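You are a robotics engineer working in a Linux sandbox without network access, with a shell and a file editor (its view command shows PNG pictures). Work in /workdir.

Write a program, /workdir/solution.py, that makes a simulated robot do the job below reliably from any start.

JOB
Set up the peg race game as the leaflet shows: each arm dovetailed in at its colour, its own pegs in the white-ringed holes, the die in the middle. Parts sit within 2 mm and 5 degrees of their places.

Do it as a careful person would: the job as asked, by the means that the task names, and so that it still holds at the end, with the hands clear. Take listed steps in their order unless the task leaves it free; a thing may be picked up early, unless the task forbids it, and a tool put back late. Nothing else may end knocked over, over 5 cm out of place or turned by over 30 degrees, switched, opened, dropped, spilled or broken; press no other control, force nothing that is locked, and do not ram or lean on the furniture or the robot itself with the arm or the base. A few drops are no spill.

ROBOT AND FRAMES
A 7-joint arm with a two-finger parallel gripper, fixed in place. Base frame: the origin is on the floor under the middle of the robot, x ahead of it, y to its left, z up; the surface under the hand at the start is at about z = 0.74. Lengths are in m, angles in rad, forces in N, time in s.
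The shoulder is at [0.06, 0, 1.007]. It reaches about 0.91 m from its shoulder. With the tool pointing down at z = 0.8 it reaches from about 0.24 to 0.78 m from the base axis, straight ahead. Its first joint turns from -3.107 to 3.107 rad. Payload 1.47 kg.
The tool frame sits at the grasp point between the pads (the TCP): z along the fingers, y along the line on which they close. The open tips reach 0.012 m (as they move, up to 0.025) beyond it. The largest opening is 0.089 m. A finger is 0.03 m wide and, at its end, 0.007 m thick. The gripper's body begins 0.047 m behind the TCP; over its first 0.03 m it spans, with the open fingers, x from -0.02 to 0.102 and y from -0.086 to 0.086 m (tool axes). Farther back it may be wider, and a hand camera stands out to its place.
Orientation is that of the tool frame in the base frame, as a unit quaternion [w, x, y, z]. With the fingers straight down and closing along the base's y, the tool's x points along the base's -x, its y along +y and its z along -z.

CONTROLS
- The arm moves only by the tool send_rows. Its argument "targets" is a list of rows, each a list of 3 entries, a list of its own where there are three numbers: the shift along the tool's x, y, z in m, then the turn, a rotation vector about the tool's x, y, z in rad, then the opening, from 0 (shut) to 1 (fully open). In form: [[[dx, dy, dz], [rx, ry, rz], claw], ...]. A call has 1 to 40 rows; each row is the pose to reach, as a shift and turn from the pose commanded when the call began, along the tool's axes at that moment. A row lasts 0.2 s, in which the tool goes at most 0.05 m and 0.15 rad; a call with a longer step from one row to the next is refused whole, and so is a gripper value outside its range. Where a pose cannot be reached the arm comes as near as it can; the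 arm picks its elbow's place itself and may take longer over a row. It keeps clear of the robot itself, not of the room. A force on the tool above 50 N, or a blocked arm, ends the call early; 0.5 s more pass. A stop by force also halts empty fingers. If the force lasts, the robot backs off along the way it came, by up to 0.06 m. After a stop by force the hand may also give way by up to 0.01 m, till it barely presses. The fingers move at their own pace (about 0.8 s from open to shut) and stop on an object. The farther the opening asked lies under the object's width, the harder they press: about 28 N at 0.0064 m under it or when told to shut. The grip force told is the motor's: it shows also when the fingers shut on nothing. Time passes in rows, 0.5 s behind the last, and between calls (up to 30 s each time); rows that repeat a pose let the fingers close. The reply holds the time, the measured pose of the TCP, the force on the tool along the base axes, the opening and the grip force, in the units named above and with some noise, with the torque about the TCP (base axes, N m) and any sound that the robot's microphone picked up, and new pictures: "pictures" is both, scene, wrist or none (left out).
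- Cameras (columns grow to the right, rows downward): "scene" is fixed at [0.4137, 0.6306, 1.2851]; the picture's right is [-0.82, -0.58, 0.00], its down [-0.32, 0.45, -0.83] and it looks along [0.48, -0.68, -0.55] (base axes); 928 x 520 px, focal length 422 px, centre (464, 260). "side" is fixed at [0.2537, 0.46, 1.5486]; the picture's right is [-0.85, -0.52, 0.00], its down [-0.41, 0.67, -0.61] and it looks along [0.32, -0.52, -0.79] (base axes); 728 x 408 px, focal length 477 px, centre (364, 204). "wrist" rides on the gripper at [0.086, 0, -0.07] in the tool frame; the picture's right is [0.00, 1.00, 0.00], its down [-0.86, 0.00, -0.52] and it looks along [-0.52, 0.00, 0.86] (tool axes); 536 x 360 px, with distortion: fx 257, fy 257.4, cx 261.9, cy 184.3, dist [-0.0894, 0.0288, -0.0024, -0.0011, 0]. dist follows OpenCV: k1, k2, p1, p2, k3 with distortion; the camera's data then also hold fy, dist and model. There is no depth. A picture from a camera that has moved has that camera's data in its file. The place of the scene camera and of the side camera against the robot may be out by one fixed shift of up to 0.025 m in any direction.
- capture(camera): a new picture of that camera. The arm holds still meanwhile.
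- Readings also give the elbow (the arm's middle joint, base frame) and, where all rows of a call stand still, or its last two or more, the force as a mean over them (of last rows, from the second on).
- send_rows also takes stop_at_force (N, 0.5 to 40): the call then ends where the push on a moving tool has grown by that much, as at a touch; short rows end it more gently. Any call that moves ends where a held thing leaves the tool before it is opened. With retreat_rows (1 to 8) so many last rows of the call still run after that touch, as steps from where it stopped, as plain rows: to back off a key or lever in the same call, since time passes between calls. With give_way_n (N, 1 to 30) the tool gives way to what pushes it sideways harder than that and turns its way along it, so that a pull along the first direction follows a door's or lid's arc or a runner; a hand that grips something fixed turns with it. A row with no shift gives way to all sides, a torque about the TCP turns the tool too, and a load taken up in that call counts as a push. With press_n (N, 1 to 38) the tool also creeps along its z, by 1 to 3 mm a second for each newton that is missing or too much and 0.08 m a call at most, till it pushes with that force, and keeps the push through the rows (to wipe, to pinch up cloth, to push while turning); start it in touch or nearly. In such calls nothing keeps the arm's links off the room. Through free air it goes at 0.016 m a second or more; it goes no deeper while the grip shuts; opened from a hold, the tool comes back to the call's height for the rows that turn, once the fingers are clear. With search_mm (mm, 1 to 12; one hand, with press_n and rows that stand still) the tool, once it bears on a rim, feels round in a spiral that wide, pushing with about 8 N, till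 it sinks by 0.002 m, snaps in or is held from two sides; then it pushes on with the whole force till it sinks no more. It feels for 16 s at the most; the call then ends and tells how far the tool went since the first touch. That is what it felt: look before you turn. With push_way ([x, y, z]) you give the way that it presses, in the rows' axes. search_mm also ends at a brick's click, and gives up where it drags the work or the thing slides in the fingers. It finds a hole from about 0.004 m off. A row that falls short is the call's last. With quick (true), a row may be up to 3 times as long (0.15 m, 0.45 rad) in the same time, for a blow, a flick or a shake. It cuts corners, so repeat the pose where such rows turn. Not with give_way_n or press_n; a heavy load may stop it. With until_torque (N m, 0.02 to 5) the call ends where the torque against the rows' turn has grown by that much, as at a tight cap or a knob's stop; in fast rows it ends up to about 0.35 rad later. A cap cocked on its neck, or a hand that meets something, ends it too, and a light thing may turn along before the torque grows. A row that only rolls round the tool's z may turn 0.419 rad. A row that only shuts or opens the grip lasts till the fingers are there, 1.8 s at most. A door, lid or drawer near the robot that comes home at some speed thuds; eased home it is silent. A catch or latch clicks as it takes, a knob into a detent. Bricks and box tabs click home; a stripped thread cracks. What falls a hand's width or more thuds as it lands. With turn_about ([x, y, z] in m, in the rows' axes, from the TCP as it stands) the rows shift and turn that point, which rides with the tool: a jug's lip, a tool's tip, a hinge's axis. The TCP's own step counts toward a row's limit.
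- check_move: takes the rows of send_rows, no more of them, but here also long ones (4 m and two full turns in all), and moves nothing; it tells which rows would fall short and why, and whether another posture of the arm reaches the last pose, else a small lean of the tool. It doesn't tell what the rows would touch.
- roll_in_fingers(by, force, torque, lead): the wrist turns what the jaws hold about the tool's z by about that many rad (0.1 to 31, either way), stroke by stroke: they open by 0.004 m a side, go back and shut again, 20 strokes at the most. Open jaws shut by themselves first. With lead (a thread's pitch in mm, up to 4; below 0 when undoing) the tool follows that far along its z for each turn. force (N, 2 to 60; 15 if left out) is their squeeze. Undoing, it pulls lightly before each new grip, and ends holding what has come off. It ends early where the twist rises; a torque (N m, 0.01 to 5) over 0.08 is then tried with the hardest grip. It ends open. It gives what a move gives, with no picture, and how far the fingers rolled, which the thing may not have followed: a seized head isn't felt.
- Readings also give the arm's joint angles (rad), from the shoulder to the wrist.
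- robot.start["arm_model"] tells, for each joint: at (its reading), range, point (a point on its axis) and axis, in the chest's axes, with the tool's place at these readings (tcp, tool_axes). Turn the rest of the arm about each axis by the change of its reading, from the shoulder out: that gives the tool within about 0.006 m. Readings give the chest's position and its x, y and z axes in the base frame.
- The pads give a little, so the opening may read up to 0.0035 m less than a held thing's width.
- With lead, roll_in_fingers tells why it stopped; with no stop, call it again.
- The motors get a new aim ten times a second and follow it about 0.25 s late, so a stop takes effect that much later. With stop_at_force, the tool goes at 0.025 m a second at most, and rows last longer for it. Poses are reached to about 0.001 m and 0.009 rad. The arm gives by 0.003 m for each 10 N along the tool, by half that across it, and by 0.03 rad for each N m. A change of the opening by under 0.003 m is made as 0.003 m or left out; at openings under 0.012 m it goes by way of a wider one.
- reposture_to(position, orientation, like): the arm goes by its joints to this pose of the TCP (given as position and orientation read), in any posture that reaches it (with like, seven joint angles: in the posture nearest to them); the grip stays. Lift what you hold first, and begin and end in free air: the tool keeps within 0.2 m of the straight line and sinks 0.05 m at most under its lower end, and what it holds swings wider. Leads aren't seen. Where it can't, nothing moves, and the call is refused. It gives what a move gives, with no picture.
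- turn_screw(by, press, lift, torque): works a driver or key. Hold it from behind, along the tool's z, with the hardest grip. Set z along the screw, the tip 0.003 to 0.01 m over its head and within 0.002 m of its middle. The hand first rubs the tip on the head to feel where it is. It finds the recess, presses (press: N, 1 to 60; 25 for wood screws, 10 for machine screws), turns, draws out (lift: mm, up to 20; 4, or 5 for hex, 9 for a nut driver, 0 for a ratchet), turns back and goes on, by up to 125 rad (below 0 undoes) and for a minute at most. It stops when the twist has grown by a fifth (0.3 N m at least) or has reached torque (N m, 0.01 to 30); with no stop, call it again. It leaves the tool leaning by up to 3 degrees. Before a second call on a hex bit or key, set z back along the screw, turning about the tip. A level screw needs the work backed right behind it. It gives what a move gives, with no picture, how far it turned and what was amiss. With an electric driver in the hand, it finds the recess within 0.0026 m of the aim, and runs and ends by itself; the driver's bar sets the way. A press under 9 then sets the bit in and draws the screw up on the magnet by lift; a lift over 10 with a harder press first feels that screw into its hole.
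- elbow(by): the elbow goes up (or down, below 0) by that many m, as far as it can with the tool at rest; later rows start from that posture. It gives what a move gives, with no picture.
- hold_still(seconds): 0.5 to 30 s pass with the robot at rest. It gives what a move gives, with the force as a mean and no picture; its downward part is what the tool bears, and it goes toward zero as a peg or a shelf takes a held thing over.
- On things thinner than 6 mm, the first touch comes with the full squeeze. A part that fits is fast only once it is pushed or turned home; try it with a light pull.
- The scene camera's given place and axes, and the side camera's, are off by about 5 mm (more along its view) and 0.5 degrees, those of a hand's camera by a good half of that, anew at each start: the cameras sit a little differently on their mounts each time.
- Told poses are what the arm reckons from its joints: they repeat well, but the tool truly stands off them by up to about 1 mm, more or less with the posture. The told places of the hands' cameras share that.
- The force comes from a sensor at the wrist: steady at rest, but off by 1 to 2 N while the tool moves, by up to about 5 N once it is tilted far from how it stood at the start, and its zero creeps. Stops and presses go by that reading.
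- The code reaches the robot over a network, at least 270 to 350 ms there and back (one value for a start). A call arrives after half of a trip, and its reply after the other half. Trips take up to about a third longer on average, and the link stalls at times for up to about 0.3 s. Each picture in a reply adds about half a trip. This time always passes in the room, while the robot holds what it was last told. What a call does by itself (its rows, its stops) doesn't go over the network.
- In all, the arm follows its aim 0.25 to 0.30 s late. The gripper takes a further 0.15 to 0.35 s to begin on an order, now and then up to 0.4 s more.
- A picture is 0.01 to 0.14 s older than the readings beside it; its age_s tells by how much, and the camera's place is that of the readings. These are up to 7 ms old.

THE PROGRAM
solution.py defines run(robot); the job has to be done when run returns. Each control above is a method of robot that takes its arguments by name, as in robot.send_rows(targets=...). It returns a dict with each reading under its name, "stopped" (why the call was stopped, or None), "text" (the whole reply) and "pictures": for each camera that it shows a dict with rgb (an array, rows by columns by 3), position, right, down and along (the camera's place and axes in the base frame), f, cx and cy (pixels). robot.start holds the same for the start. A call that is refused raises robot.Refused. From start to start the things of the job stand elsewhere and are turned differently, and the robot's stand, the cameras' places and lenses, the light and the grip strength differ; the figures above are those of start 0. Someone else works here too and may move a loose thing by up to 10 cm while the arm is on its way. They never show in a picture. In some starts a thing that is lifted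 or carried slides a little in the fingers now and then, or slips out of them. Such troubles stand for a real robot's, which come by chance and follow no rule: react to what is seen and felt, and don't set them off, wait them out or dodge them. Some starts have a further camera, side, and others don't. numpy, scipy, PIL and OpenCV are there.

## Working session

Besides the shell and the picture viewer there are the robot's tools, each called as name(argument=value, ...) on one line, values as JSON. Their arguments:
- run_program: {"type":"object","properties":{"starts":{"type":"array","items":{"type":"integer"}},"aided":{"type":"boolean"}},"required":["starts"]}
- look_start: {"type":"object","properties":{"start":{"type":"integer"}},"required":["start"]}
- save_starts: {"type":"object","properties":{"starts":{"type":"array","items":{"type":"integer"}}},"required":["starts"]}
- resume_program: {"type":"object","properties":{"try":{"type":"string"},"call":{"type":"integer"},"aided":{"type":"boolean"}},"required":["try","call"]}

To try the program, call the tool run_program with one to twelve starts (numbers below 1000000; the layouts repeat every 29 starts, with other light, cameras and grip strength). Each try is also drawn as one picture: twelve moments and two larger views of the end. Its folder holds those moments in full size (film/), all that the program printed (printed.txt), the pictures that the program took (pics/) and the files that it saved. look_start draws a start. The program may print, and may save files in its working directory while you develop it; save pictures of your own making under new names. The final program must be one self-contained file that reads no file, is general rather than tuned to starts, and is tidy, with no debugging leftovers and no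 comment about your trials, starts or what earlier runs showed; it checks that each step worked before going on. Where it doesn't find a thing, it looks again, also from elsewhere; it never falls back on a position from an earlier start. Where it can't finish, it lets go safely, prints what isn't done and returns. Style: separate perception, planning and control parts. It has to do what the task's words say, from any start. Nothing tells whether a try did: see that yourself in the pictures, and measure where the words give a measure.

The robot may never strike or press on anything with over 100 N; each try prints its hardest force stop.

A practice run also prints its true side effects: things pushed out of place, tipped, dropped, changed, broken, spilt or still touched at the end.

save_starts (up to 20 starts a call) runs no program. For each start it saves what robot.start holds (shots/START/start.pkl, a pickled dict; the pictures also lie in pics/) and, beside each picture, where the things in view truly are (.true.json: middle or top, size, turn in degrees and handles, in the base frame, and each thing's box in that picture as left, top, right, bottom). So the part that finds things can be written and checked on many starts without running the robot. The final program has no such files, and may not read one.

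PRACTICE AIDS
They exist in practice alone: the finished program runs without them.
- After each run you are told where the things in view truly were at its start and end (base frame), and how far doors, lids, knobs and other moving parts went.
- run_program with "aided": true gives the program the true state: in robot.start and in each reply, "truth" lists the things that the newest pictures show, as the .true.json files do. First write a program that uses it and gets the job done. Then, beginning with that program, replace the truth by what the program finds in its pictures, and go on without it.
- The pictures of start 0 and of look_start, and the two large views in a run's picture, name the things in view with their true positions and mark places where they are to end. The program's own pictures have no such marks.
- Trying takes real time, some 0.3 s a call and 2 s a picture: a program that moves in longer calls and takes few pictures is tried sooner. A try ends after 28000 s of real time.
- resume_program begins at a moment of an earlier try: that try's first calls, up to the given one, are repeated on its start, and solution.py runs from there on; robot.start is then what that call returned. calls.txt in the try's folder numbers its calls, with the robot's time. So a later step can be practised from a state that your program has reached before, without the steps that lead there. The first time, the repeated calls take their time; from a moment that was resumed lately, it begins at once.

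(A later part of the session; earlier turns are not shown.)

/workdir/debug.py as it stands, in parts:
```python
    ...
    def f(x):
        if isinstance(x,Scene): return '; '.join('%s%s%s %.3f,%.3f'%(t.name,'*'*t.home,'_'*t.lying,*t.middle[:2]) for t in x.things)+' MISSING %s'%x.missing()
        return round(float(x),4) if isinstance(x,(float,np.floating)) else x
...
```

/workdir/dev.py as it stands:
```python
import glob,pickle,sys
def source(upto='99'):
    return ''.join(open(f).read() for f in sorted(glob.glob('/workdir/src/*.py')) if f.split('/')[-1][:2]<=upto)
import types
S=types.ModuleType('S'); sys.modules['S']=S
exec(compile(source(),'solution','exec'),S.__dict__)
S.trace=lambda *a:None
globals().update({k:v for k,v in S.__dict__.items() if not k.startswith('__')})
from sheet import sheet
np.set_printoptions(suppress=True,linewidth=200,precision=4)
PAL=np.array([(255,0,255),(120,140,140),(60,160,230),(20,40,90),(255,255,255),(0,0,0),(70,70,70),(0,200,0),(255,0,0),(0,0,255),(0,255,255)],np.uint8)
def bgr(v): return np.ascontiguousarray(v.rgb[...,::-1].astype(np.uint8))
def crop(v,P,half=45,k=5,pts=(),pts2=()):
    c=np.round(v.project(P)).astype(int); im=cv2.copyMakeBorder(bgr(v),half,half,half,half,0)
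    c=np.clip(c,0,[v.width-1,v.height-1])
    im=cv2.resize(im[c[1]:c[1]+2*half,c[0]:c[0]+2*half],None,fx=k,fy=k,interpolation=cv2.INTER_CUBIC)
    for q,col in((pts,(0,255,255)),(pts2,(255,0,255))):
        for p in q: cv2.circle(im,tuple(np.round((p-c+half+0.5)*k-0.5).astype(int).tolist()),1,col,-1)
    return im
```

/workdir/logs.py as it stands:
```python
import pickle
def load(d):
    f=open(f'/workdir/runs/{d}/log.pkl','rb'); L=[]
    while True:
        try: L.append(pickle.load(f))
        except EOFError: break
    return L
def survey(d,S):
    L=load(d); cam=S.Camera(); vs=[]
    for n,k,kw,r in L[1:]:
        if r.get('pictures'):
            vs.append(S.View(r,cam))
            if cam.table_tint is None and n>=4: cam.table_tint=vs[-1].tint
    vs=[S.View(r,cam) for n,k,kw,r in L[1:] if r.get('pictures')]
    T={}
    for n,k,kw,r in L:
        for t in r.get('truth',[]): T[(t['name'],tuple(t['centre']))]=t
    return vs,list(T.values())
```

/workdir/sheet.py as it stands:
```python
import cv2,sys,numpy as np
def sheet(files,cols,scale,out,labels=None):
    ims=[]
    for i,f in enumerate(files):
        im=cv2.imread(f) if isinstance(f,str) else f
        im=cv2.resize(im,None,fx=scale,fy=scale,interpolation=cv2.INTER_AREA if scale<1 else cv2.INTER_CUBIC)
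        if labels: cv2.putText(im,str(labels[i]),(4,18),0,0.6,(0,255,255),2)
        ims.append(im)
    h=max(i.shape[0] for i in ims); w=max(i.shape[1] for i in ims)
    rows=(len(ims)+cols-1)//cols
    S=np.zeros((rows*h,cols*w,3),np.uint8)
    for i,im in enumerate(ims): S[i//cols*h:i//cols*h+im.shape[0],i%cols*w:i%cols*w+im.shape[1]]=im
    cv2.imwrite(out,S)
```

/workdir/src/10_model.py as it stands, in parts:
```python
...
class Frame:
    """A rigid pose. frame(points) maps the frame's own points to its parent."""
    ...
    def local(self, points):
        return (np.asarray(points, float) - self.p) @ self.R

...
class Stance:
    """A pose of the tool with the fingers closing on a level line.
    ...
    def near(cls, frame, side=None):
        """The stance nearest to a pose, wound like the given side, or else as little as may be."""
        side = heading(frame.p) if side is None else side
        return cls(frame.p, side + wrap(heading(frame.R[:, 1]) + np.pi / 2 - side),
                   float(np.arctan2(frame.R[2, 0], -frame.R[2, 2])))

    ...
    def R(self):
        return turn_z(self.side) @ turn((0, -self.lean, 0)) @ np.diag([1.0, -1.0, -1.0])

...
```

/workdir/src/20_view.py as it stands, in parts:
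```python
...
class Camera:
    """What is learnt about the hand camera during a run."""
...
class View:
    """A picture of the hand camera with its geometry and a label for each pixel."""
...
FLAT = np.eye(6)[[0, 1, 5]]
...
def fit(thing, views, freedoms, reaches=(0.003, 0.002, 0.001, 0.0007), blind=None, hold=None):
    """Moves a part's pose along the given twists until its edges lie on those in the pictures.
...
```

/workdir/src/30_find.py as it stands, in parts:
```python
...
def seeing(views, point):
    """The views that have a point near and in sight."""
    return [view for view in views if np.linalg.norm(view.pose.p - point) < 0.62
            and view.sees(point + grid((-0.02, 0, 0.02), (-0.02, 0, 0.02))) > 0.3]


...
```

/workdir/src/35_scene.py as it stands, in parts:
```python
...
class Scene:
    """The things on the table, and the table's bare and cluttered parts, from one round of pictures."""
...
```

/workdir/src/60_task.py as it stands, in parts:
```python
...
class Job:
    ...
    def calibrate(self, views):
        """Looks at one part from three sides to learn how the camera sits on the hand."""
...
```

```bash
cd /workdir; for s in 0 37; do echo == $s; grep -v -e elbow runs/013_start$s/log.txt | cut -c1-150; done; grep elbow runs/013_start0/log.txt | head -12
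```

```text
== 0
26 mount [-1.01 -0.33  3.13 -6.12 -1.4   0.13] 2
26 scene hub 0.527,-0.041; green arm 0.533,-0.172; blue arm 0.440,0.218; red arm 0.423,0.089; yellow arm 0.518,-0.368; block 0.657,0.133; block 0.632,
27 move hub False take -0.448 0.0 put 0.5906 0.0 0.0465 0 44
28 locate hub [-0.42  0.03  0.  ] 1.0
29 hover [ 0.19 -0.1   0.  ] 1.0
31 grip hub 0.034 [-0.19 -0.36  0.01]
33 held hub [ 3.01 -0.38 -1.13] 0.9701 49 1.0
34 STOP stopped in row 5: the held thing left the tool; the commanded pose is now the measured one
34 SETBACK the hub slipped out of the fingers
57 scene hub 0.289,-0.300; green arm 0.533,-0.172; blue arm 0.440,0.218; red arm 0.423,0.089; yellow arm 0.518,-0.369; block 0.657,0.133; block 0.639,
58 move hub False take 0.7781 0.0 put 0.4779 0.0 0.0465 3 64
59 locate hub None None
59 SETBACK the hub is not where it was
66 SETBACK the arm did not get to where it was to look
67 REFUSED reposture_to it found no way there; nothing moved
73 SETBACK the arm did not get to where it was to look
74 REFUSED reposture_to it found no way there; nothing moved
93 scene hub 0.289,-0.373; green arm 0.533,-0.172; blue arm 0.440,0.218; red arm 0.423,0.089; yellow arm 0.518,-0.369; block 0.657,0.131; block 0.632,
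94 move hub False take -0.6399 0.0 put -0.8509 0.0 0.0465 6 64
95 locate hub [-0.75 -0.46  0.  ] 1.0
96 hover [0.06 0.45 0.  ] 1.0
98 grip hub 0.034 [ 0.29 -0.23  0.51]
100 held hub [ 3.57 -0.62 -2.39] 0.5914 49 1.0
105 locate hub [-0.09  3.62  0.  ] 1.0
106 move red arm True take 0.0429 0.0 put -0.7724 0.0 0.065 0 38
107 locate red arm [-0.21 -0.01  0.  ] 1.0
108 hover [ 0.2  -0.06  0.  ] 1.0
110 grip red arm 0.052 [-0.4  -0.21 -0.19]
112 held red arm [-0.26 -0.02  0.63] 0.2474 163 0.9819
112 locate hub [-0.19 -0.19  0.  ] 1.0
115 entry [-0.14 -0.06 20.13]
116 lead-in red arm 0 depth 4.7721 False
117 seat -0.5185 [-0.8, 1.2, 6.9] False
120 examine red arm True [ 0.21 -0.95  0.  ] 1.0
122 move blue arm True take -0.8648 0.0 put -2.3385 0.0 0.065 1 37
124 locate blue arm [0.22 0.19 0.  ] 1.0
125 hover [-0.15 -0.01  0.  ] 1.0
127 grip blue arm 0.052 [-0.49  0.04 -0.29]
130 held blue arm [-0.55 -0.01  0.67] 0.3913 163 0.9702
130 locate hub [ 0.44 -0.81  0.  ] 1.0
132 entry [ 0.38 -0.2  19.85]
133 lead-in blue arm 0 depth 4.9511 False
134 seat -0.475 [-0.5, 0.1, 0.2] True
137 examine blue arm True [0.34 0.22 0.  ] 1.0
138 move green arm True take -1.9771 0.0 put -1.0279 0.0 0.065 0 37
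139 locate green arm [-0.1  -0.16  0.  ] 1.0
140 hover [-0.2   0.02  0.  ] 1.0
142 grip green arm 0.052 [-0.48  0.27 -0.09]
144 held green arm [ 0.18 -0.11  0.34] 0.1073 175 0.9943
144 locate hub [0.43 0.46 0.  ] 1.0
147 entry [ 0.11  0.12 20.43]
148 lead-in green arm 0 depth 4.6672 False
149 seat -0.1208 [-0.1, 0.1, -0.3] True
152 examine green arm True [-0.05 -0.06  0.  ] 1.0
153 move yellow arm True take -1.966 0.0 put 0.5909 0.0 0.065 0 37
154 locate yellow arm [-0.17 -0.02  0.  ] 1.0
155 hover [-0.18 -0.15  0.  ] 1.0
157 grip yellow arm 0.052 [ 0.06 -0.13  0.11]
160 held yellow arm [0.34 0.04 0.61] 0.335 171 0.9716
160 locate hub [-0.06 -0.64  0.  ] 1.0
165 entry [ 0.43 -0.18 20.22]
166 lead-in yellow arm 0 depth 5.1799 False
167 seat -0.8821 [-1.8, 0.8, 5.5] False
170 examine yellow arm True [ 0.67 -0.01  0.  ] 1.0
171 move green peg True take 0.9087 0.55 put 1.2818 0.55 0.0276 0 80
173 locate green peg [-0.21  0.63  0.  ] 0.8987
174 hover [0.47 0.58 0.  ] 0.8546
176 grip green peg 0.0139 [-0.5  -0.03 -0.33]
179 held green peg [ 0.26 -0.    0.27] 0.0 0 0.0
179 locate green arm [0.53 0.5  0.  ] 1.0
181 entry [ 0.05 -0.26 14.69]
182 lead-in green peg 0 depth 4.4096 False
183 seat 0.0904 [-1.7, 0.6, 2.8] False
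186 examine green peg True [-0. -0. -0.] 1.0
187 move blue peg True take -0.9083 0.55 put 1.2707 0.55 0.0276 0 80
188 locate blue peg [0.28 0.   0.  ] 0.859
189 hover [ 0.26 -0.29  0.  ] 0.8541
191 grip blue peg 0.0145 [-0.22  0.19 -0.03]
193 SETBACK the arm did not get to where it was to look
== 37
29 mount [-2.62 -1.49 -0.78 -1.42 -0.2  -0.91] 3
29 scene hub 0.579,0.091; green arm 0.541,-0.060; blue arm 0.426,0.299; red arm 0.443,0.198; yellow arm 0.421,-0.254; block 0.668,0.237; block 0.646,-
31 move hub False take -0.1935 -0.0 put -0.7326 0.0228 0.0465 1 48
34 locate hub [ 2.95  0.07 -1.92] 1.0
35 hover [-2.85 -0.65 -2.41] 0.8615
37 grip hub 0.034 [ 0.12 -0.1  -0.22]
39 held hub [ 4.38 -0.46 -3.28] 0.945 43 1.0
44 locate hub [-4.58  3.79  0.  ] 1.0
45 move red arm True take -0.539 0.0 put 0.6347 0.0 0.065 0 40
46 locate red arm None None
46 SETBACK the red arm is not where it was
71 scene hub 0.366,-0.039; green arm 0.541,-0.060; blue arm 0.426,0.295; red arm 0.443,0.196; yellow arm 0.421,-0.250; block 0.669,0.236; block 0.645,
72 move red arm True take -0.568 0.0 put 0.677 0.0021 0.065 3 38
75 locate red arm [ 0.87 -0.37 -0.65] 0.9792
76 hover [ 0.12  0.04 -0.38] 0.9792
78 grip red arm 0.052 [-0.35  0.4   0.58]
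80 held red arm [ 0.05  0.18 -0.54] 0.6635 159 0.9138
80 locate hub [ 0.78 -0.41 -0.97] 1.0
82 entry [-0.03  0.09 20.5 ]
83 lead-in red arm 0 depth 5.3978 False
84 seat 2.8634 [-0.6, 0.1, 1.3] True
87 examine red arm True [ 0.4  -0.14  0.45] 0.974
88 move yellow arm True take -1.0893 -0.0 put -0.9294 -0.0073 0.065 0 37
89 locate yellow arm [ 0.4  -1.11  0.26] 0.9479
90 hover [ 0.1  -0.25 -0.25] 0.9896
92 grip yellow arm 0.052 [-0.27  0.31 -0.03]
94 held yellow arm [ 0.19  0.25 -0.4 ] 0.787 154 0.9059
94 locate hub [ 0.09 -1.07  0.17] 1.0
96 entry [ 0.37 -0.29 19.72]
97 lead-in yellow arm 0 depth 4.5166 False
98 seat 0.6127 [0.1, -0.4, 0.4] True
101 examine yellow arm True [-0.2  -0.04  0.8 ] 0.9427
102 move blue arm True take -1.5175 0.0 put -0.6381 0.0073 0.065 0 37
103 locate blue arm [ 0.51 -0.24 -0.38] 0.974
104 hover [ 0.13 -0.14 -0.16] 0.9531
106 grip blue arm 0.052 [-0.23 -0.45  0.19]
108 held blue arm [ 0.12  0.18 -0.12] 0.611 157 0.9023
108 locate hub [ 0.29 -0.17  0.31] 1.0
110 entry [ 0.32  0.26 19.63]
111 lead-in blue arm 0 depth 4.6662 False
112 seat -0.8939 [-1.7, -0.3, 6.1] False
115 examine blue arm True [ 0.21 -0.16 -0.77] 0.9896
116 move green arm True take -1.5227 -0.0 put 0.9876 0.0158 0.065 0 39
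117 locate green arm [ 0.96 -1.03 -0.35] 0.9271
118 hover [-0.18  0.01  0.15] 0.9792
120 grip green arm 0.052 [ 0.25 -0.04 -0.03]
122 held green arm [-0.06  0.33  2.72] 2.1269 170 0.9341
122 locate hub [ 0.62  0.36 -1.01] 1.0
124 entry [ 0.01 -0.21 20.32]
125 lead-in green arm 0 depth 4.584 False
126 seat 0.016 [0.0, -0.4, 0.3] True
129 examine green arm True [ 0.49 -0.31  0.56] 0.9583
129 no move green peg True 0
130 move green peg False take 1.0926 0.8 put 1.2092 0.8 0.0276 0 80
132 locate green peg None None
138 inspect (True, array([0.67, 0.37, 0.75]), 0.8224071558255449)
138 no move green peg True 0
139 move green peg False take 1.0449 0.55 put -1.1994 0.55 0.0276 3 80
140 locate green peg [ 0.6  -0.25  0.  ] 0.8327
141 hover [-0.12 -2.07  0.  ] 0.9145
143 grip green peg 0.014 [ 0.13 -0.21  0.13]
145 held green peg [-2.05  0.   -2.28] 0.0 22 1.0
150 locate green peg [-0.35  0.95  0.  ] 0.8545
151 move green peg True take 1.935 1.2 put 0.0811 -0.3152 0.0276 0 8
153 locate green peg [ 1.2  -0.19  0.  ] 0.914
155 hover [ 2.08 -2.53  0.  ] 0.919
157 grip green peg 0.014 [ 0.07 -0.02 -0.27]
161 held green peg [-2.2   0.   -2.33] 0.0 18 1.0
161 locate green arm [ 0.62 -1.2  -0.69] 0.9688
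161 SETBACK something new lies near the green arm
191 scene hub 0.367,-0.040; green arm* 0.299,-0.098; blue arm 0.424,-0.110; red arm* 0.434,0.018; yellow arm* 0.309,0.028; block 0.666,0.237; block 0.
191 no move hub False 0
192 move blue arm True take -0.6235 0.0 put -0.6384 -0.0024 0.065 0 40
194 locate blue arm None None
194 SETBACK the blue arm is not where it was
218 scene hub 0.367,-0.040; green arm* 0.299,-0.098; blue arm 0.425,-0.108; red arm 0.435,0.020; yellow arm* 0.309,0.028; block 0.667,0.236; block 0.6
218 no move hub False 0
219 move red arm True take 0.6853 0.0 put 0.6814 0.0014 0.065 0 40
222 locate red arm None None
222 SETBACK the red arm is not where it was
247 scene hub 0.366,-0.040; green arm* 0.299,-0.098; blue arm 0.424,-0.109; red arm 0.434,0.019; yellow arm* 0.308,0.028; block 0.645,-0.280; block 0.
247 no move hub False 0
248 move red arm True take 0.6818 -0.25 put 0.676 -0.2478 0.065 3 40
251 locate red arm None None
251 SETBACK the red arm is not where it was
9 elbow [ 0.4  -0.75  0.31  2.61  0.24  1.05 -0.09] [-0.3  0.3 -0.2] 22.9
11 elbow [ 1.1  -0.63  0.12  2.57  0.04  0.99  0.12] [ 0.2 -0.2 -0.4] 26.7
41 elbow [-1.01 -0.63 -0.52  2.5  -0.34  1.01  0.11] [0.3 0.  0. ] 103.3
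46 elbow [ 0.44 -0.74  0.29  2.61  0.23  1.04 -0.08] [ 0.1 -0.3 -0.1] 114.2
48 elbow [ 0.81 -0.68  0.38  2.56  0.27  1.02 -0.07] [ 0.2 -0.1 -0.2] 117.7
50 elbow [ 1.56 -0.53  0.11  2.5   0.03  0.95  0.15] [ 0.3  0.4 -0.3] 121.5
83 elbow [ 0.49 -0.74  0.33  2.61  0.25  1.04 -0.09] [ 0.3 -0.3  0. ] 198.7
85 elbow [ 1.13 -0.62  0.18  2.55  0.1   0.99  0.08] [ 0.3 -0.3 -0.2] 202.3
195 elbow [-2.28  1.78  1.89  2.35  1.6  -1.4  -3.06] [-0.1  0.  -0.1] 438.8
```

```bash
cd /workdir && for s in 34; do echo == $s; grep -v -e elbow runs/013_start$s/log.txt | cut -c1-130 | awk '$1>60'; done; echo == 31;  grep -e held -e lead-in -e seat -e press -e grip runs/013_start31/log.txt | tail -42 | cut -c1-100
```

```text
== 34
70 scene hub 0.394,-0.207; green arm 0.327,-0.397; blue arm 0.677,-0.004; red arm 0.572,-0.076; yellow arm 0.236,-0.466; block 0.7
71 move green arm True take -0.4143 -0.25 put 0.5594 -0.25 0.065 3 38
72 locate green arm [0.13 0.05 0.  ] 0.9844
73 hover [-0.08 -0.6   0.  ] 0.9375
75 grip green arm 0.0519 [-0.01 -0.04  0.06]
77 held green arm [-0.45  0.21  0.7 ] 0.1706 163 0.9588
77 locate hub [0.02 0.44 0.  ] 1.0
80 entry [ 0.35 -0.02 19.67]
81 lead-in green arm 0 depth 4.8417 False
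82 seat -0.6654 [-1.4, 0.5, 5.5] False
85 examine green arm True [ 1.2  -0.07  0.  ] 0.9948
86 move yellow arm True take 0.3577 0.0 put -0.7961 0.0 0.065 0 38
87 locate yellow arm [ 0.02 -0.04  0.  ] 0.9948
88 hover [ 0.39 -0.05  0.  ] 0.9531
90 grip yellow arm 0.0519 [0.02 0.16 0.11]
92 held yellow arm [-0.46 -0.09  0.62] 0.3328 163 0.9477
92 locate hub [ 0.4  -0.07  0.  ] 1.0
94 entry [ 0.46 -0.06 20.  ]
95 lead-in yellow arm 0 depth 4.9035 False
96 seat -0.5451 [-0.3, 0.1, 0.8] True
99 examine yellow arm True [-0.4  0.   0. ] 1.0
100 move red arm True take -0.4743 0.0 put -2.3735 0.0 0.065 0 38
101 locate red arm [0.05 0.6  0.  ] 1.0
102 hover [ 0.45 -0.39  0.  ] 0.9531
104 grip red arm 0.0519 [0.05 0.03 0.31]
106 held red arm [-0.36 -0.19  0.4 ] 0.3858 164 0.9318
106 locate hub [-0.03 -0.01  0.  ] 1.0
108 entry [-0.18  0.05 20.19]
109 lead-in red arm 0 depth 4.4083 False
110 seat -0.043 [0.0, 0.0, 0.8] True
113 examine red arm True [ 0.31 -0.14  0.  ] 1.0
114 move blue arm True take -1.0796 0.0 put -1.0662 0.0 0.065 0 37
115 locate blue arm [-0.04  0.11  0.  ] 1.0
116 hover [0.14 0.02 0.  ] 1.0
118 grip blue arm 0.0519 [-0.15 -0.2   0.31]
120 held blue arm [-0.21  0.    0.22] 0.356 184 1.0
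120 locate hub [ 0.65 -0.22  0.  ] 1.0
122 entry [-0.01 -0.27 19.55]
123 lead-in blue arm 0 depth 2.5472 True
124 seat -0.5472 [0.1, 0.0, -0.1] True
127 examine blue arm True [0.55 0.06 0.  ] 1.0
127 no move yellow peg True 0
127 no move yellow peg False 0
128 move red peg True take -0.9081 0.55 put 1.3888 0.55 0.0276 0 80
129 locate red peg [0.61 0.04 0.  ] 0.8503
130 hover [ 0.06 -0.01  0.  ] 0.7705
132 grip red peg 0.0141 [-0.18  0.63  0.47]
134 held red peg [-0.18  0.   -0.18] 0.0 15 1.0
134 locate red arm [ 0.37 -0.35  0.  ] 1.0
137 entry [ 0.05 -0.31 15.48]
138 lead-in red peg 0 depth 5.0255 False
139 seat 0.3745 [0.3, 0.0, 0.2] True
143 examine red peg True [ 0. -0. -0.] 1.0
143 no move yellow peg True 0
143 no move yellow peg False 0
144 move red peg True take -0.9079 0.55 put 2.3418 0.55 0.0276 0 80
146 locate red peg [0.26 0.26 0.  ] 0.8592
147 hover [ 0.12 -0.31  0.  ] 0.8156
149 grip red peg 0.0143 [-0.01 -0.11 -0.13]
151 SETBACK the arm did not get to where it was to look
171 scene hub 0.396,-0.207; green arm* 0.484,-0.192; blue arm* 0.380,-0.119; red arm* 0.307,-0.222; yellow arm* 0.410,-0.295; bloc
171 no move yellow peg True 0
171 no move yellow peg False 0
172 move red peg True take 0.9065 0.3 put 2.3776 0.3 0.0276 3 80
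173 locate red peg [0.29 0.08 0.  ] 0.8894
174 hover [0.3  0.15 0.  ] 0.8204
176 grip red peg 0.0143 [0.35 0.07 0.44]
178 held red peg [-0.4 -0.  -0.4] 0.0 17 1.0
178 locate red arm [0.1  0.17 0.  ] 0.9946
180 entry [-0.23 -0.08 14.8 ]
181 lead-in red peg 0 depth 5.0046 False
182 seat -0.1983 [-1.2, 0.9, 6.9] False
185 examine red peg True [0. 0. 0.] 1.0
185 no move yellow peg True 0
185 no move yellow peg False 0
189 move blue peg True take 0.6056 0.55 put 1.6909 0.55 0.0276 3 80
190 locate blue peg [ 0.37 -0.68  0.  ] 0.9006
191 hover [-0.15  0.6   0.  ] 0.8556
193 grip blue peg 0.0143 [-0.33  0.29 -0.23]
196 held blue peg [-0.55 -0.   -0.56] 0.0 25 1.0
196 locate blue arm [-0.06  0.32  0.  ] 1.0
198 entry [ 0.06  0.28 15.08]
199 lead-in blue peg 0 depth 5.2086 False
200 seat -0.1176 [-0.2, -0.1, 2.4] False
203 examine blue peg True [-0.  0.  0.] 1.0
203 no move yellow peg True 0
203 no move yellow peg False 0
204 move blue peg True take -0.9072 0.55 put -2.5795 0.55 0.0276 0 80
206 locate blue peg [ 0.59 -0.5   0.  ] 0.8858
207 hover [0.01 0.01 0.  ] 0.8556
209 grip blue peg 0.0143 [ 0.02 -0.01  0.27]
212 held blue peg [-0.12  0.   -0.12] 0.0 14 1.0
212 locate blue arm [ 0.36 -1.24  0.  ] 0.983
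214 entry [ 0.25 -0.33 15.41]
215 lead-in blue peg 0 depth 5.0947 False
216 seat -0.0819 [-0.9, -0.6, 6.1] False
219 examine blue peg True [ 0.  0. -0.] 1.0
219 no move yellow peg True 0
219 no move yellow peg False 0
220 move yellow peg True take 0.3027 0.55 put 0.9084 0.55 0.0276 0 80
222 locate yellow peg [ 0.71 -0.37  0.  ] 0.8405
223 hover [-0.04  0.2   0.  ] 0.8351
225 grip yellow peg 0.0141 [ 0.28 -0.08  0.37]
228 held yellow peg [0.38 0.   0.39] 0.0 17 1.0
228 locate yellow arm [0.56 0.61 0.  ] 1.0
231 entry [-0.03  0.46 14.6 ]
232 lead-in yellow peg 0 depth 5.1984 False
233 seat -0.1888 [0.1, -0.4, 3.6] False
236 examine yellow peg True [-0. -0. -0.] 1.0
236 no move yellow peg True 0
236 no move yellow peg False 0
237 move green peg True take 0.0 0.55 put 0.9137 0.55 0.0276 0 80
239 locate green peg [ 0.93 -0.98  0.  ] 0.9224
240 hover [ 0.48 -0.18  0.  ] 0.8844
242 grip green peg 0.0141 [0.06 0.21 0.37]
244 held green peg [1.12 0.   1.13] 0.0 23 0.9583
244 locate green arm [ 0.   -0.07  0.  ] 1.0
250 entry [ 0.18  0.43 17.82]
251 lead-in green peg 0 depth -4.3356 True
253 held green peg [ 0.36 -0.    0.36] 0.0 23 1.0
253 locate green arm [-1.43 -0.23  0.  ] 1.0
257 entry [ 0.22  0.15 17.5 ]
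258 lead-in green peg 1 depth -4.4131 True
260 entry [ 2.01  1.13 16.91]
261 lead-in green peg 2 depth -3.914 True
264 entry [-1.49 -1.17 17.41]
265 lead-in green peg 3 depth -4.2101 True
267 held green peg [ 0.33 -0.    0.33] 0.0 23 1.0
267 locate green arm [-1.28 -1.14  0.  ] 1.0
270 entry [ 3.3   2.49 16.91]
271 lead-in green peg 4 depth -3.7101 True
273 entry [-3.9  -2.71 16.91]
274 lead-in green peg 5 depth -3.7101 True
277 entry [ 5.93  3.72 15.81]
278 lead-in green peg 6 depth -2.6101 True
280 entry [-5.68 -3.32 16.6 ]
281 lead-in green peg 7 depth -3.114 True
282 SETBACK the green peg did not go in
== 31
82 lead-in yellow arm 0 depth 5.0433 False
83 seat 0.497 [-0.1, 0.3, 0.4] True
91 grip blue arm 0.0518 [0.41 0.36 0.21]
93 held blue arm [ 0.53 -0.09 -0.16] 0.3241 160 0.9524
96 lead-in blue arm 0 depth 4.6741 False
97 seat 0.2581 [-0.6, 0.5, 0.5] True
107 grip blue peg 0.0141 [ 0.2   0.56 -0.23]
110 held blue peg [0.33 0.   0.32] 0.0 25 1.0
114 lead-in blue peg 0 depth 5.0124 False
115 seat 0.3999 [-3.0, 0.7, 5.8] False
124 grip yellow peg 0.0144 [ 0.14 -0.15 -0.53]
126 held yellow peg [-0.01 -0.   -0.01] 0.0 27 1.0
130 lead-in yellow peg 0 depth 5.3063 False
131 seat 0.0937 [0.0, 0.9, 2.0] False
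140 grip yellow peg 0.0141 [-0.4  -0.33 -0.43]
143 held yellow peg [ 0.38 -0.    0.36] 0.0 17 0.85
147 lead-in yellow peg 0 depth 4.9772 False
148 seat 0.137 [-1.8, 1.1, 5.2] False
157 grip red peg 0.0141 [-0.15 -0.05 -0.13]
159 held red peg [0.22 0.   0.21] 0.0 21 1.0
163 lead-in red peg 0 depth 5.2111 False
164 seat 0.2007 [-1.8, 0.2, 4.4] False
174 grip blue peg 0.0144 [-0.26 -0.27  0.47]
176 held blue peg [-0.  0. -0.] 0.0 27 0.9643
179 lead-in blue peg 0 depth 4.8127 False
180 seat 0.1017 [-2.5, 0.9, 4.4] False
188 grip green peg 0.0141 [ 0.25  0.25 -0.13]
190 held green peg [0.17 0.   0.16] 0.0 24 0.9231
194 lead-in green peg 0 depth 5.1152 False
195 seat -0.0184 [-0.1, 1.7, 2.1] False
203 grip red peg 0.0144 [-1.11 -0.13 -0.1 ]
205 held red peg [-0.22 -0.   -0.22] 0.0 27 1.0
208 lead-in red peg 0 depth 5.1976 False
209 seat -0.1887 [-2.7, 0.8, 5.6] False
217 grip green peg 0.0144 [-0.04  0.04 -0.01]
219 held green peg [0. 0. 0.] 0.0 0 0.0
223 lead-in green peg 0 depth 5.5111 False
224 seat 0.2022 [-0.9, 0.8, 5.7] False
236 grip die 0.0192 [-0.15 -0.38 -0.02]
238 held die [ 0.15 -0.    0.14] 0.0 38 1.0
242 lead-in die 0 depth 5.9046 False
243 seat -0.0046 [-1.5, 0.6, 1.8] False
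```

```bash
cd /workdir && cat > show.py <<'E'
import sys,cv2,numpy as np
from logs import load
from sheet import sheet
ims=[];lab=[]
for a in sys.argv[2:]:
    d,ns=a.split(':'); R={n:r for n,k,kw,r in load(d)}
    for n in ns.split(','):
        ims.append(np.ascontiguousarray(np.asarray(R[int(n)]['pictures']['wrist']['rgb'])[...,::-1].astype(np.uint8))); lab.append(d[-7:]+':'+n)
sheet(ims,int(sys.argv[1]),1,'v/a.png',lab)
E
cat > calls.py <<'E'
import sys,numpy as np
from logs import load
np.set_printoptions(suppress=True,precision=3,linewidth=200)
for a in sys.argv[1:]:
    d,ns=a.split(':'); lo,hi=map(int,ns.split('-'))
    for n,k,kw,r in load(d):
        if lo<=n<=hi:
            extra=' | '.join(l for l in r['text'].split('\n') if any(w in l for w in('reach','short','stopped','sound','heard','thud','click')))
            if k=='check_move': print(n,k,extra[:150]); continue
            print(n,k[:6],len(kw.get('targets',[])),round(r['t'],1),np.array(r['position']),np.round(r['joint angles'],2),r['opening'],np.array(r['contact_force']),'PIC' if r.get('pictures') else '',extra[:170])
E
python3 calls.py 013_start0:31-36 013_start0:64-67 013_start0:191-201 013_start34:149-152 013_start34:244-252; grep SETBACK runs/013_start34/log.txt; python3 show.py 3 013_start0:33 013_start34:239,240,244,253,267
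```

```text
31 send_r 1 83.4 [ 0.581 -0.04   0.768] [-0.36  0.49  0.29  2.03 -0.23  0.65  0.59] 0.034 [-0.2 -0.1 -0.1]  
32 send_r 2 84.7 [ 0.581 -0.039  0.788] [-0.37  0.45  0.3   2.02 -0.2   0.7   0.58] 0.034 [ 0.2  0.1 -0.8]  
33 send_r 16 88.7 [ 0.281 -0.286  0.825] [-0.91 -0.1   0.    2.62 -0.01  0.63 -0.9 ] 0.034 [-0.1  0.  -1. ] PIC 
34 send_r 5 91.1 [ 0.383 -0.26   0.8  ] [-0.78  0.12  0.11  2.44 -0.04  0.59 -0.64] 0.0 [0.1 0.5 0. ]  stopped in row 5: the held thing left the tool; the commanded pose is now the measured one
35 send_r 1 92.7 [ 0.383 -0.26   0.8  ] [-0.78  0.13  0.11  2.44 -0.04  0.59 -0.64] 0.01 [-0.3 -0.1  0.1]  
36 send_r 4 94.3 [ 0.382 -0.259  0.92 ] [-0.77 -0.13  0.09  2.32 -0.    0.96 -0.67] 0.0128 [-0.4 -0.2 -0.2]  
64 send_r 8 162.7 [ 0.305 -0.203  1.   ] [-0.89 -0.75  0.16  2.63  0.16  1.04 -0.24] 0.0121 [-0.1  0.2 -0.4]  
65 send_r 3 164.2 [ 0.325 -0.176  1.001] [-0.86 -0.76  0.22  2.63  0.22  1.05 -0.28] 0.0121 [-0.5 -0.1 -0.4] PIC 
66 send_r 6 165.4 [ 0.326 -0.174  1.   ] [-0.86 -0.76  0.22  2.63  0.22  1.05 -0.29] 0.0121 [-0.2  0.  -0.3] PIC out of reach, approached as far as the arm can: row 1 (row 1: the arm would meet the robot's body; short by 0.036 m and 0.105 rad)
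67 send_r 2 166.8 [ 0.326 -0.174  1.   ] [-0.86 -0.76  0.22  2.63  0.22  1.05 -0.29] 0.0121 [-0.2  0.  -0.5]  
191 send_r 1 431.3 [ 0.628 -0.101  0.785] [ 0.22  0.9  -0.21  1.36  2.63 -0.73 -1.62] 0.0145 [-0.6  0.  -0.6]  
192 send_r 2 432.5 [ 0.629 -0.101  0.805] [ 0.23  0.87 -0.24  1.35  2.68 -0.76 -1.68] 0.0145 [-0.6  0.1 -0.9]  
193 send_r 14 436.5 [ 0.292 -0.324  0.843] [-2.26  1.84  1.92  2.35  1.56 -1.46 -3.06] 0.0139 [-0.8  0.  -1.1]  out of reach, approached as far as the arm can: row 13 (row 13: joint 7 at its end (1 is at the shoulder); short by 0.011 m and 0.035 rad)
194 send_r 1 437.5 [ 0.292 -0.324  0.843] [-2.26  1.84  1.92  2.35  1.57 -1.46 -3.06] 0.0139 [-0.7  0.  -1. ]  
195 elbow 0 438.8 [ 0.292 -0.324  0.843] [-2.28  1.78  1.89  2.35  1.6  -1.4  -3.06] 0.0139 [-0.7  0.2 -1.1]  out of reach, approached as far as the arm can: row 1
196 send_r 10 440.0 [ 0.303 -0.312  0.841] [-2.21  1.89  1.94  2.36  1.54 -1.51 -3.06] 0.0139 [-0.7  0.  -1.1]  out of reach, approached as far as the arm can: row 2 (row 2: joint 7 at its end (1 is at the shoulder); short by 0.02 m and 0.07 rad)
197 send_r 2 441.3 [ 0.302 -0.312  0.831] [-2.24  1.87  1.89  2.37  1.54 -1.46 -3.07] 0.0139 [-0.7  0.  -1.2]  out of reach, approached as far as the arm can: row 1 (row 1: joint 7 at its end (1 is at the shoulder); short by 0.018 m and 0.0 rad)
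198 send_r 1 442.8 [ 0.302 -0.312  0.831] [-2.24  1.86  1.89  2.37  1.54 -1.46 -3.05] 0.0236 [-0.6  0.1 -0.9]  
199 send_r 4 444.5 [ 0.303 -0.312  0.92 ] [-2.22  1.57  2.03  2.26  1.83 -1.37 -3.04] 0.0236 [-0.8  0.1 -1.1]  
200 repost 0 450.1 [ 0.259 -0.265  1.   ] [-0.87 -0.69 -0.07  2.6  -0.02  1.01 -0.12] 0.024 [-0.5  0.  -0.7]  
149 send_r 1 337.1 [ 0.498 -0.443  0.785] [-0.8   1.09  0.5   1.11  1.99 -1.03 -1.46] 0.0143 [-0.1  0.  -0.2]  
150 send_r 2 338.5 [ 0.498 -0.443  0.804] [-0.81  1.07  0.52  1.1   2.01 -1.05 -1.49] 0.0143 [ 0.1  0.1 -0.8]  
151 send_r 19 342.0 [ 0.415 -0.389  0.843] [-1.9   1.49  1.73  1.87  1.65 -1.15 -3.06] 0.0143 [-0.2 -0.4 -0.5]  out of reach, approached as far as the arm can: row 13 (row 13: joint 7 at its end (1 is at the shoulder); short by 0.003 m and 0.052 rad)
152 send_r 1 343.1 [ 0.415 -0.389  0.843] [-1.9   1.49  1.73  1.87  1.65 -1.15 -3.06] 0.0143 [ 0.  -0.3 -0.3]  
244 send_r 16 542.7 [ 0.397 -0.25   0.841] [-1.69  0.06  0.84  2.46  0.8   0.74 -2.06] 0.0136 [-0.1 -0.5  0.1] PIC 
245 send_r 6 545.8 [ 0.506 -0.175  0.812] [-1.41  0.33  0.93  2.39  0.68  0.37 -1.74] 0.0136 [ 0.1 -0.6  0. ]  
246 send_r 2 547.1 [ 0.507 -0.175  0.808] [-1.4   0.35  0.92  2.39  0.67  0.36 -1.74] 0.0136 [-1.3  1.   7.9]  
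247 send_r 2 548.5 [ 0.508 -0.174  0.808] [-1.4   0.35  0.92  2.39  0.67  0.36 -1.74] 0.0136 [-0.3  0.7  9. ]  
248 send_r 2 549.8 [ 0.507 -0.174  0.808] [-1.4   0.35  0.92  2.4   0.68  0.35 -1.75] 0.0136 [ 0.5  0.8 10.9]  
249 send_r 2 551.1 [ 0.508 -0.174  0.808] [-1.4   0.35  0.92  2.4   0.68  0.35 -1.75] 0.0136 [-0.2  1.2 12.7]  
250 send_r 2 552.3 [ 0.507 -0.173  0.808] [-1.4   0.35  0.93  2.4   0.68  0.35 -1.75] 0.0136 [ 0.3  0.8 13.1]  
251 send_r 4 553.7 [ 0.508 -0.173  0.807] [-1.4   0.35  0.92  2.4   0.68  0.35 -1.75] 0.0136 [-0.2 -0.3  1.5]  stopped in row 3: the force on the tool changed by as much as was asked; the commanded pose now lies on the row's line, as far along as the tool got
252 send_r 1 554.8 [ 0.508 -0.173  0.809] [-1.4   0.35  0.93  2.4   0.68  0.35 -1.75] 0.0136 [ 0.  -0.4  0. ]  
7 SETBACK the arm did not get to where it was to look
47 SETBACK the green arm is not where it was
55 SETBACK the arm did not get to where it was to look
151 SETBACK the arm did not get to where it was to look
282 SETBACK the green peg did not go in
```

View /workdir/v/a.png

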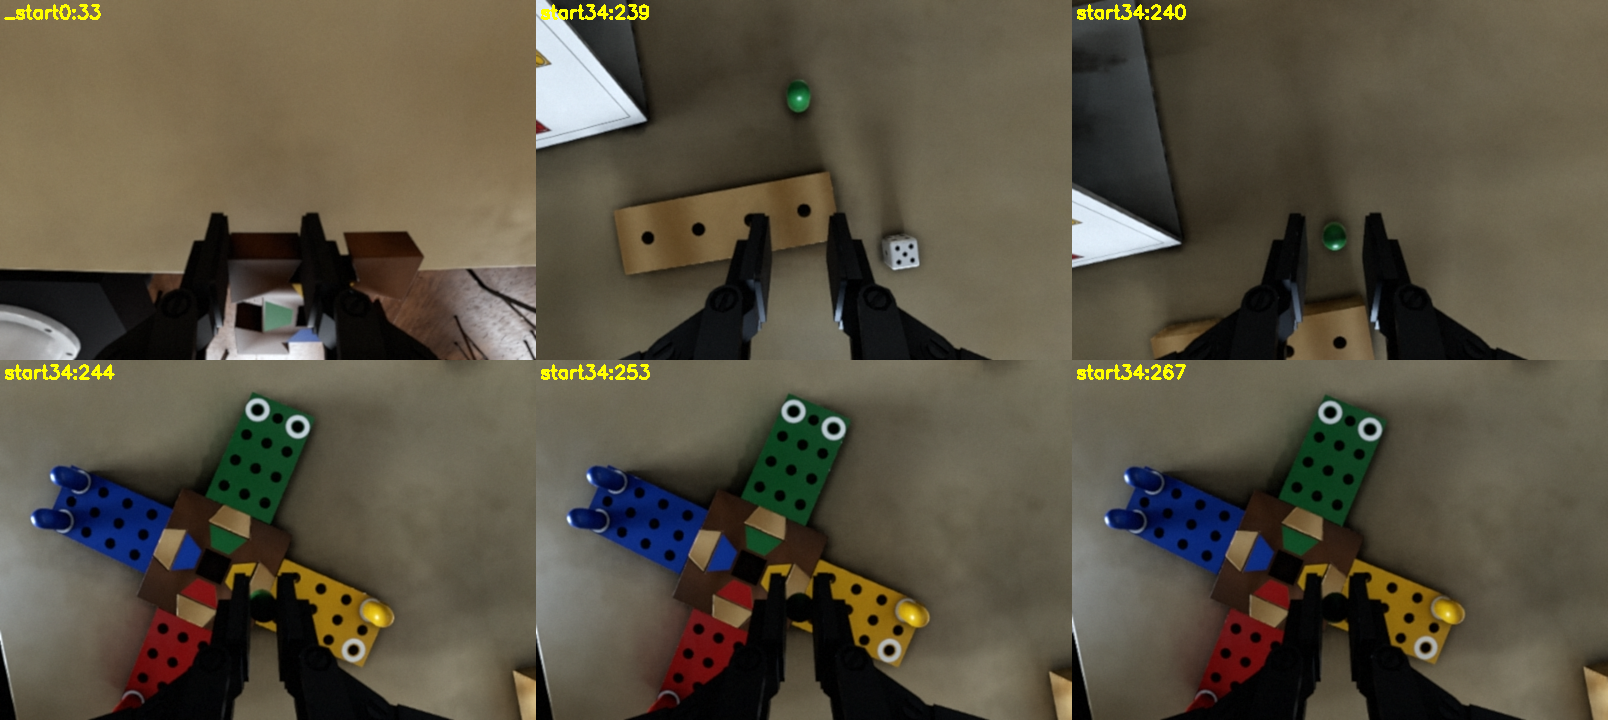

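```bash
cd /workdir && cat > t_held.py <<'E'
from dev import *
from logs import *
import sys
for d in sys.argv[1:]:
  for n,k,kw,r in load(d):
    if r.get('pictures') and r.get('finger_force',0)>5 and n:
        w,x,y,z=r['orientation']; T=Frame(r['position'],Rotation.from_quat([x,y,z,w]).as_matrix())
        c=[t for t in r['truth'] if np.linalg.norm(np.array(t['centre'])-T.p)<0.06 and t['centre'][2]>0.77]
        for t in c: print(d[-7:],n,r['opening'],t['name'][5:],(T.local(t['centre'])*1000).round(1),'lean %.2f'%Stance.near(T).lean,{k:v for k,v in t.items() if k not in('name','centre','box','camera','boxes')})
E
python3 t_held.py 013_start34 013_start37 013_start0 | cut -c1-200
```

```text
start34 40 0.0341 hub [-46.6 -27.9  19.2] lean -0.00 {'size': [0.09, 0.09, 0.018], 'yaw': -80.0, 'tilt': 0, 'foot_top_z': [0.797, 0.815]}
start34 77 0.0519 arm [ 6.1 -0.3 18.2] lean -0.25 {'size': [0.052, 0.104, 0.018], 'yaw': -80.0, 'tilt': 0, 'foot_top_z': [0.809, 0.827]}
start34 92 0.0519 arm [ 5.6  0.6 16.1] lean -0.00 {'size': [0.052, 0.104, 0.018], 'yaw': -170.0, 'tilt': 0, 'foot_top_z': [0.8, 0.818]}
start34 106 0.0519 arm [ 6.4  0.2 16.4] lean -0.00 {'size': [0.052, 0.104, 0.018], 'yaw': 100.0, 'tilt': 0, 'foot_top_z': [0.799, 0.817]}
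start34 120 0.0519 arm [-7.4  0.5 16.5] lean 0.01 {'size': [0.052, 0.104, 0.018], 'yaw': 10.0, 'tilt': 0, 'foot_top_z': [0.799, 0.817]}
start34 134 0.0141 peg [-8.1 -0.4 26.1] lean 0.55 {'size': [0.015, 0.015, 0.038], 'yaw': -155.0, 'tilt': 0, 'foot_top_z': [0.795, 0.833]}
start34 178 0.0143 peg [-3.7 -0.6 25.7] lean 0.30 {'size': [0.015, 0.015, 0.038], 'yaw': 84.0, 'tilt': 0, 'foot_top_z': [0.79, 0.828]}
start34 196 0.0143 peg [-8.3 -0.1 25.1] lean 0.55 {'size': [0.015, 0.015, 0.038], 'yaw': -36.0, 'tilt': 0, 'foot_top_z': [0.796, 0.834]}
start34 212 0.0143 peg [-8.5 -0.5 25.6] lean 0.55 {'size': [0.015, 0.015, 0.038], 'yaw': 15.0, 'tilt': 0, 'foot_top_z': [0.795, 0.833]}
start34 228 0.0141 peg [-7.9 -0.5 25.6] lean 0.55 {'size': [0.015, 0.015, 0.038], 'yaw': 130.0, 'tilt': 0, 'foot_top_z': [0.796, 0.834]}
start34 244 0.0136 peg [-11.5  -0.9  30.3] lean 0.55 {'size': [0.015, 0.015, 0.038], 'yaw': 172.0, 'tilt': 4, 'foot_top_z': [0.79, 0.829]}
start34 253 0.0136 peg [-12.3  -0.9  28.8] lean 0.55 {'size': [0.015, 0.015, 0.038], 'yaw': 170.0, 'tilt': 11, 'foot_top_z': [0.789, 0.831]}
start34 267 0.0136 peg [-13.3  -0.6  27.8] lean 0.55 {'size': [0.015, 0.015, 0.038], 'yaw': 168.0, 'tilt': 20, 'foot_top_z': [0.791, 0.834]}
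start37 39 0.034 hub [-46.6  27.9  22.4] lean 0.03 {'size': [0.09, 0.09, 0.018], 'yaw': 130.0, 'tilt': 0, 'foot_top_z': [0.791, 0.809]}
start37 80 0.052 arm [ 6.2  0.1 20. ] lean 0.00 {'size': [0.052, 0.104, 0.018], 'yaw': -50.0, 'tilt': 1, 'foot_top_z': [0.8, 0.82]}
start37 94 0.052 arm [-6.5  0.1 20.6] lean -0.01 {'size': [0.052, 0.104, 0.018], 'yaw': 40.0, 'tilt': 2, 'foot_top_z': [0.799, 0.82]}
start37 108 0.052 arm [ 6.1 -0.5 20.8] lean 0.01 {'size': [0.052, 0.104, 0.018], 'yaw': -140.0, 'tilt': 2, 'foot_top_z': [0.798, 0.819]}
start37 122 0.052 arm [-6.5  0.5 22.9] lean 0.02 {'size': [0.052, 0.104, 0.018], 'yaw': 130.0, 'tilt': 3, 'foot_top_z': [0.794, 0.817]}
start37 145 0.014 peg [-17.9  -0.3  16.1] lean 0.55 {'size': [0.015, 0.015, 0.038], 'yaw': -143.0, 'tilt': 93, 'foot_top_z': [0.796, 0.815]}
start37 161 0.014 peg [-6.6  0.1 28.2] lean -0.31 {'size': [0.015, 0.015, 0.038], 'yaw': 158.0, 'tilt': 6, 'foot_top_z': [0.799, 0.839]}
_start0 33 0.034 hub [-45.8  28.4  19.5] lean -0.01 {'size': [0.09, 0.09, 0.018], 'yaw': 0.0, 'tilt': 0, 'foot_top_z': [0.797, 0.815]}
_start0 100 0.034 hub [-46.2  27.7  19.8] lean 0.00 {'size': [0.09, 0.09, 0.018], 'yaw': 1.0, 'tilt': 0, 'foot_top_z': [0.796, 0.815]}
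_start0 112 0.052 arm [ 6.2 -0.6 16.2] lean 0.00 {'size': [0.052, 0.104, 0.018], 'yaw': -179.0, 'tilt': 0, 'foot_top_z': [0.8, 0.818]}
_start0 130 0.052 arm [ 6.1 -0.2 15.9] lean -0.00 {'size': [0.052, 0.104, 0.018], 'yaw': 90.0, 'tilt': 0, 'foot_top_z': [0.8, 0.818]}
_start0 144 0.052 arm [-6.4 -0.7 15.7] lean 0.00 {'size': [0.052, 0.104, 0.018], 'yaw': 0.0, 'tilt': 0, 'foot_top_z': [0.799, 0.818]}
_start0 160 0.052 arm [ 7.1  0.3 15.7] lean 0.00 {'size': [0.052, 0.104, 0.018], 'yaw': -90.0, 'tilt': 0, 'foot_top_z': [0.8, 0.818]}
_start0 179 0.0139 peg [-6.8  0.1 26. ] lean 0.55 {'size': [0.015, 0.015, 0.038], 'yaw': 42.0, 'tilt': 1, 'foot_top_z': [0.796, 0.834]}
```

```bash
cd /workdir && python3 - <<'E'
from dev import *
from logs import *
L=load('013_start37'); m=L[0][3]['arm_model']
print(m if len(str(m))<3000 else str(m)[:3000])
E
cat >> logs.py <<'E'
def views(d,S,lo,hi,mount=None):
    L=load(d); cam=S.Camera()
    if mount is not None: cam.mount=S.np.array(mount)/1000
    P=[(n,r) for n,k,kw,r in L[1:] if r.get('pictures')]
    cam.table_tint=S.View(P[0][1],cam).tint
    vs=[]
    for n,r in P:
        if lo<=n<=hi: v=S.View(r,cam); v.n=n; v.truth=r.get('truth'); vs.append(v)
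    return vs
E
cat > t_cal.py <<'E'
from dev import *
from logs import *
S.level=lambda thing,view,views: (lambda f: f.pose if f.share>0.5 else thing.pose)(fit(thing,seeing(views,thing.middle),FLAT))
vs=views('013_start37',S,0,29)
sc=Scene(vs[:-3]); parts=[sc.hub]+list(sc.arms.values())
for k in range(3):
    calibrate(vs[0].camera,parts,vs); print(vs[0].camera.mount*1000,[ (round(fit(t,seeing(vs,t.middle),FLAT).share,2)) for t in parts])
print([t.pose.p for t in parts])
E
python3 t_cal.py
```

```text
{'at': [1.42628, -0.8224, -1.05854, 2.25566, -0.70267, 1.41825, -2.46737], 'range': [[-3.05433, 3.05433], [-2.02458, 2.05949], [-3.05433, 3.05433], [-0.05236, 3.15905], [-3.05433, 3.05433], [-1.65806, 3.10669], [-3.05433, 3.05433]], 'point': [[0.06, 0.0, 0.0], [0.06, 0.0, 0.0], [0.0291, -0.2125, 0.1994], [0.0769, -0.2017, 0.2182], [0.3796, -0.0238, 0.2246], [0.3796, -0.0238, 0.2246], [0.4389, 0.0236, 0.1275]], 'axis': [[0.0, 0.0, 1.0], [-0.9896, 0.144, 0.0], [-0.1055, -0.7251, 0.6805], [-0.3997, 0.6575, 0.6387], [0.772, 0.6172, -0.1523], [-0.6244, 0.7811, -0.0001], [-0.0002, -0.0002, -1.0]], 'slides': [False, False, False, False, False, False, False], 'tcp': [0.4389, 0.0236, -0.0223], 'tool_axes': [[-1.0, -0.0002, 0.0002], [-0.0002, 1.0, -0.0002], [-0.0002, -0.0002, -1.0]]}
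[-3.0042 -2.7377  3.2298  0.4618  0.1674 -1.552 ] [0.98, 1.0, 1.0, 1.0, 0.99]
[-3.0021 -2.7347  3.2336  0.4796  0.1619 -1.5525] [0.98, 1.0, 1.0, 1.0, 0.99]
[-3.0021 -2.7349  3.2329  0.4773  0.1616 -1.5554] [0.98, 1.0, 1.0, 1.0, 0.99]
[array([0.5816, 0.0916, 0.758 ]), array([ 0.5381, -0.1035,  0.758 ]), array([0.3984, 0.33  , 0.758 ]), array([0.4   , 0.2023, 0.758 ]), array([ 0.4187, -0.2942,  0.758 ])]
```

```bash
cd /workdir && cat > t_heldpic.py <<'E'
from dev import *
from logs import *
import sys
ims=[];lab=[]
for a in sys.argv[1:]:
    d,ns=a.split(':'); ns=list(map(int,ns.split(',')))
    for v in views(d,S,min(ns),max(ns)):
        if v.n in ns:
            im=bgr(v)[185:305,222:302].astype(np.float32); im=(255*(im/255)**0.6).astype(np.uint8)
            ims.append(im); lab.append(str(v.n))
sheet(ims,6,3.2,'v/a.png',lab)
E
python3 t_heldpic.py 013_start37:145,161 013_start34:134,178,196,212,228,244,253,267 013_start31:238,110
```

```text
(no output)
```

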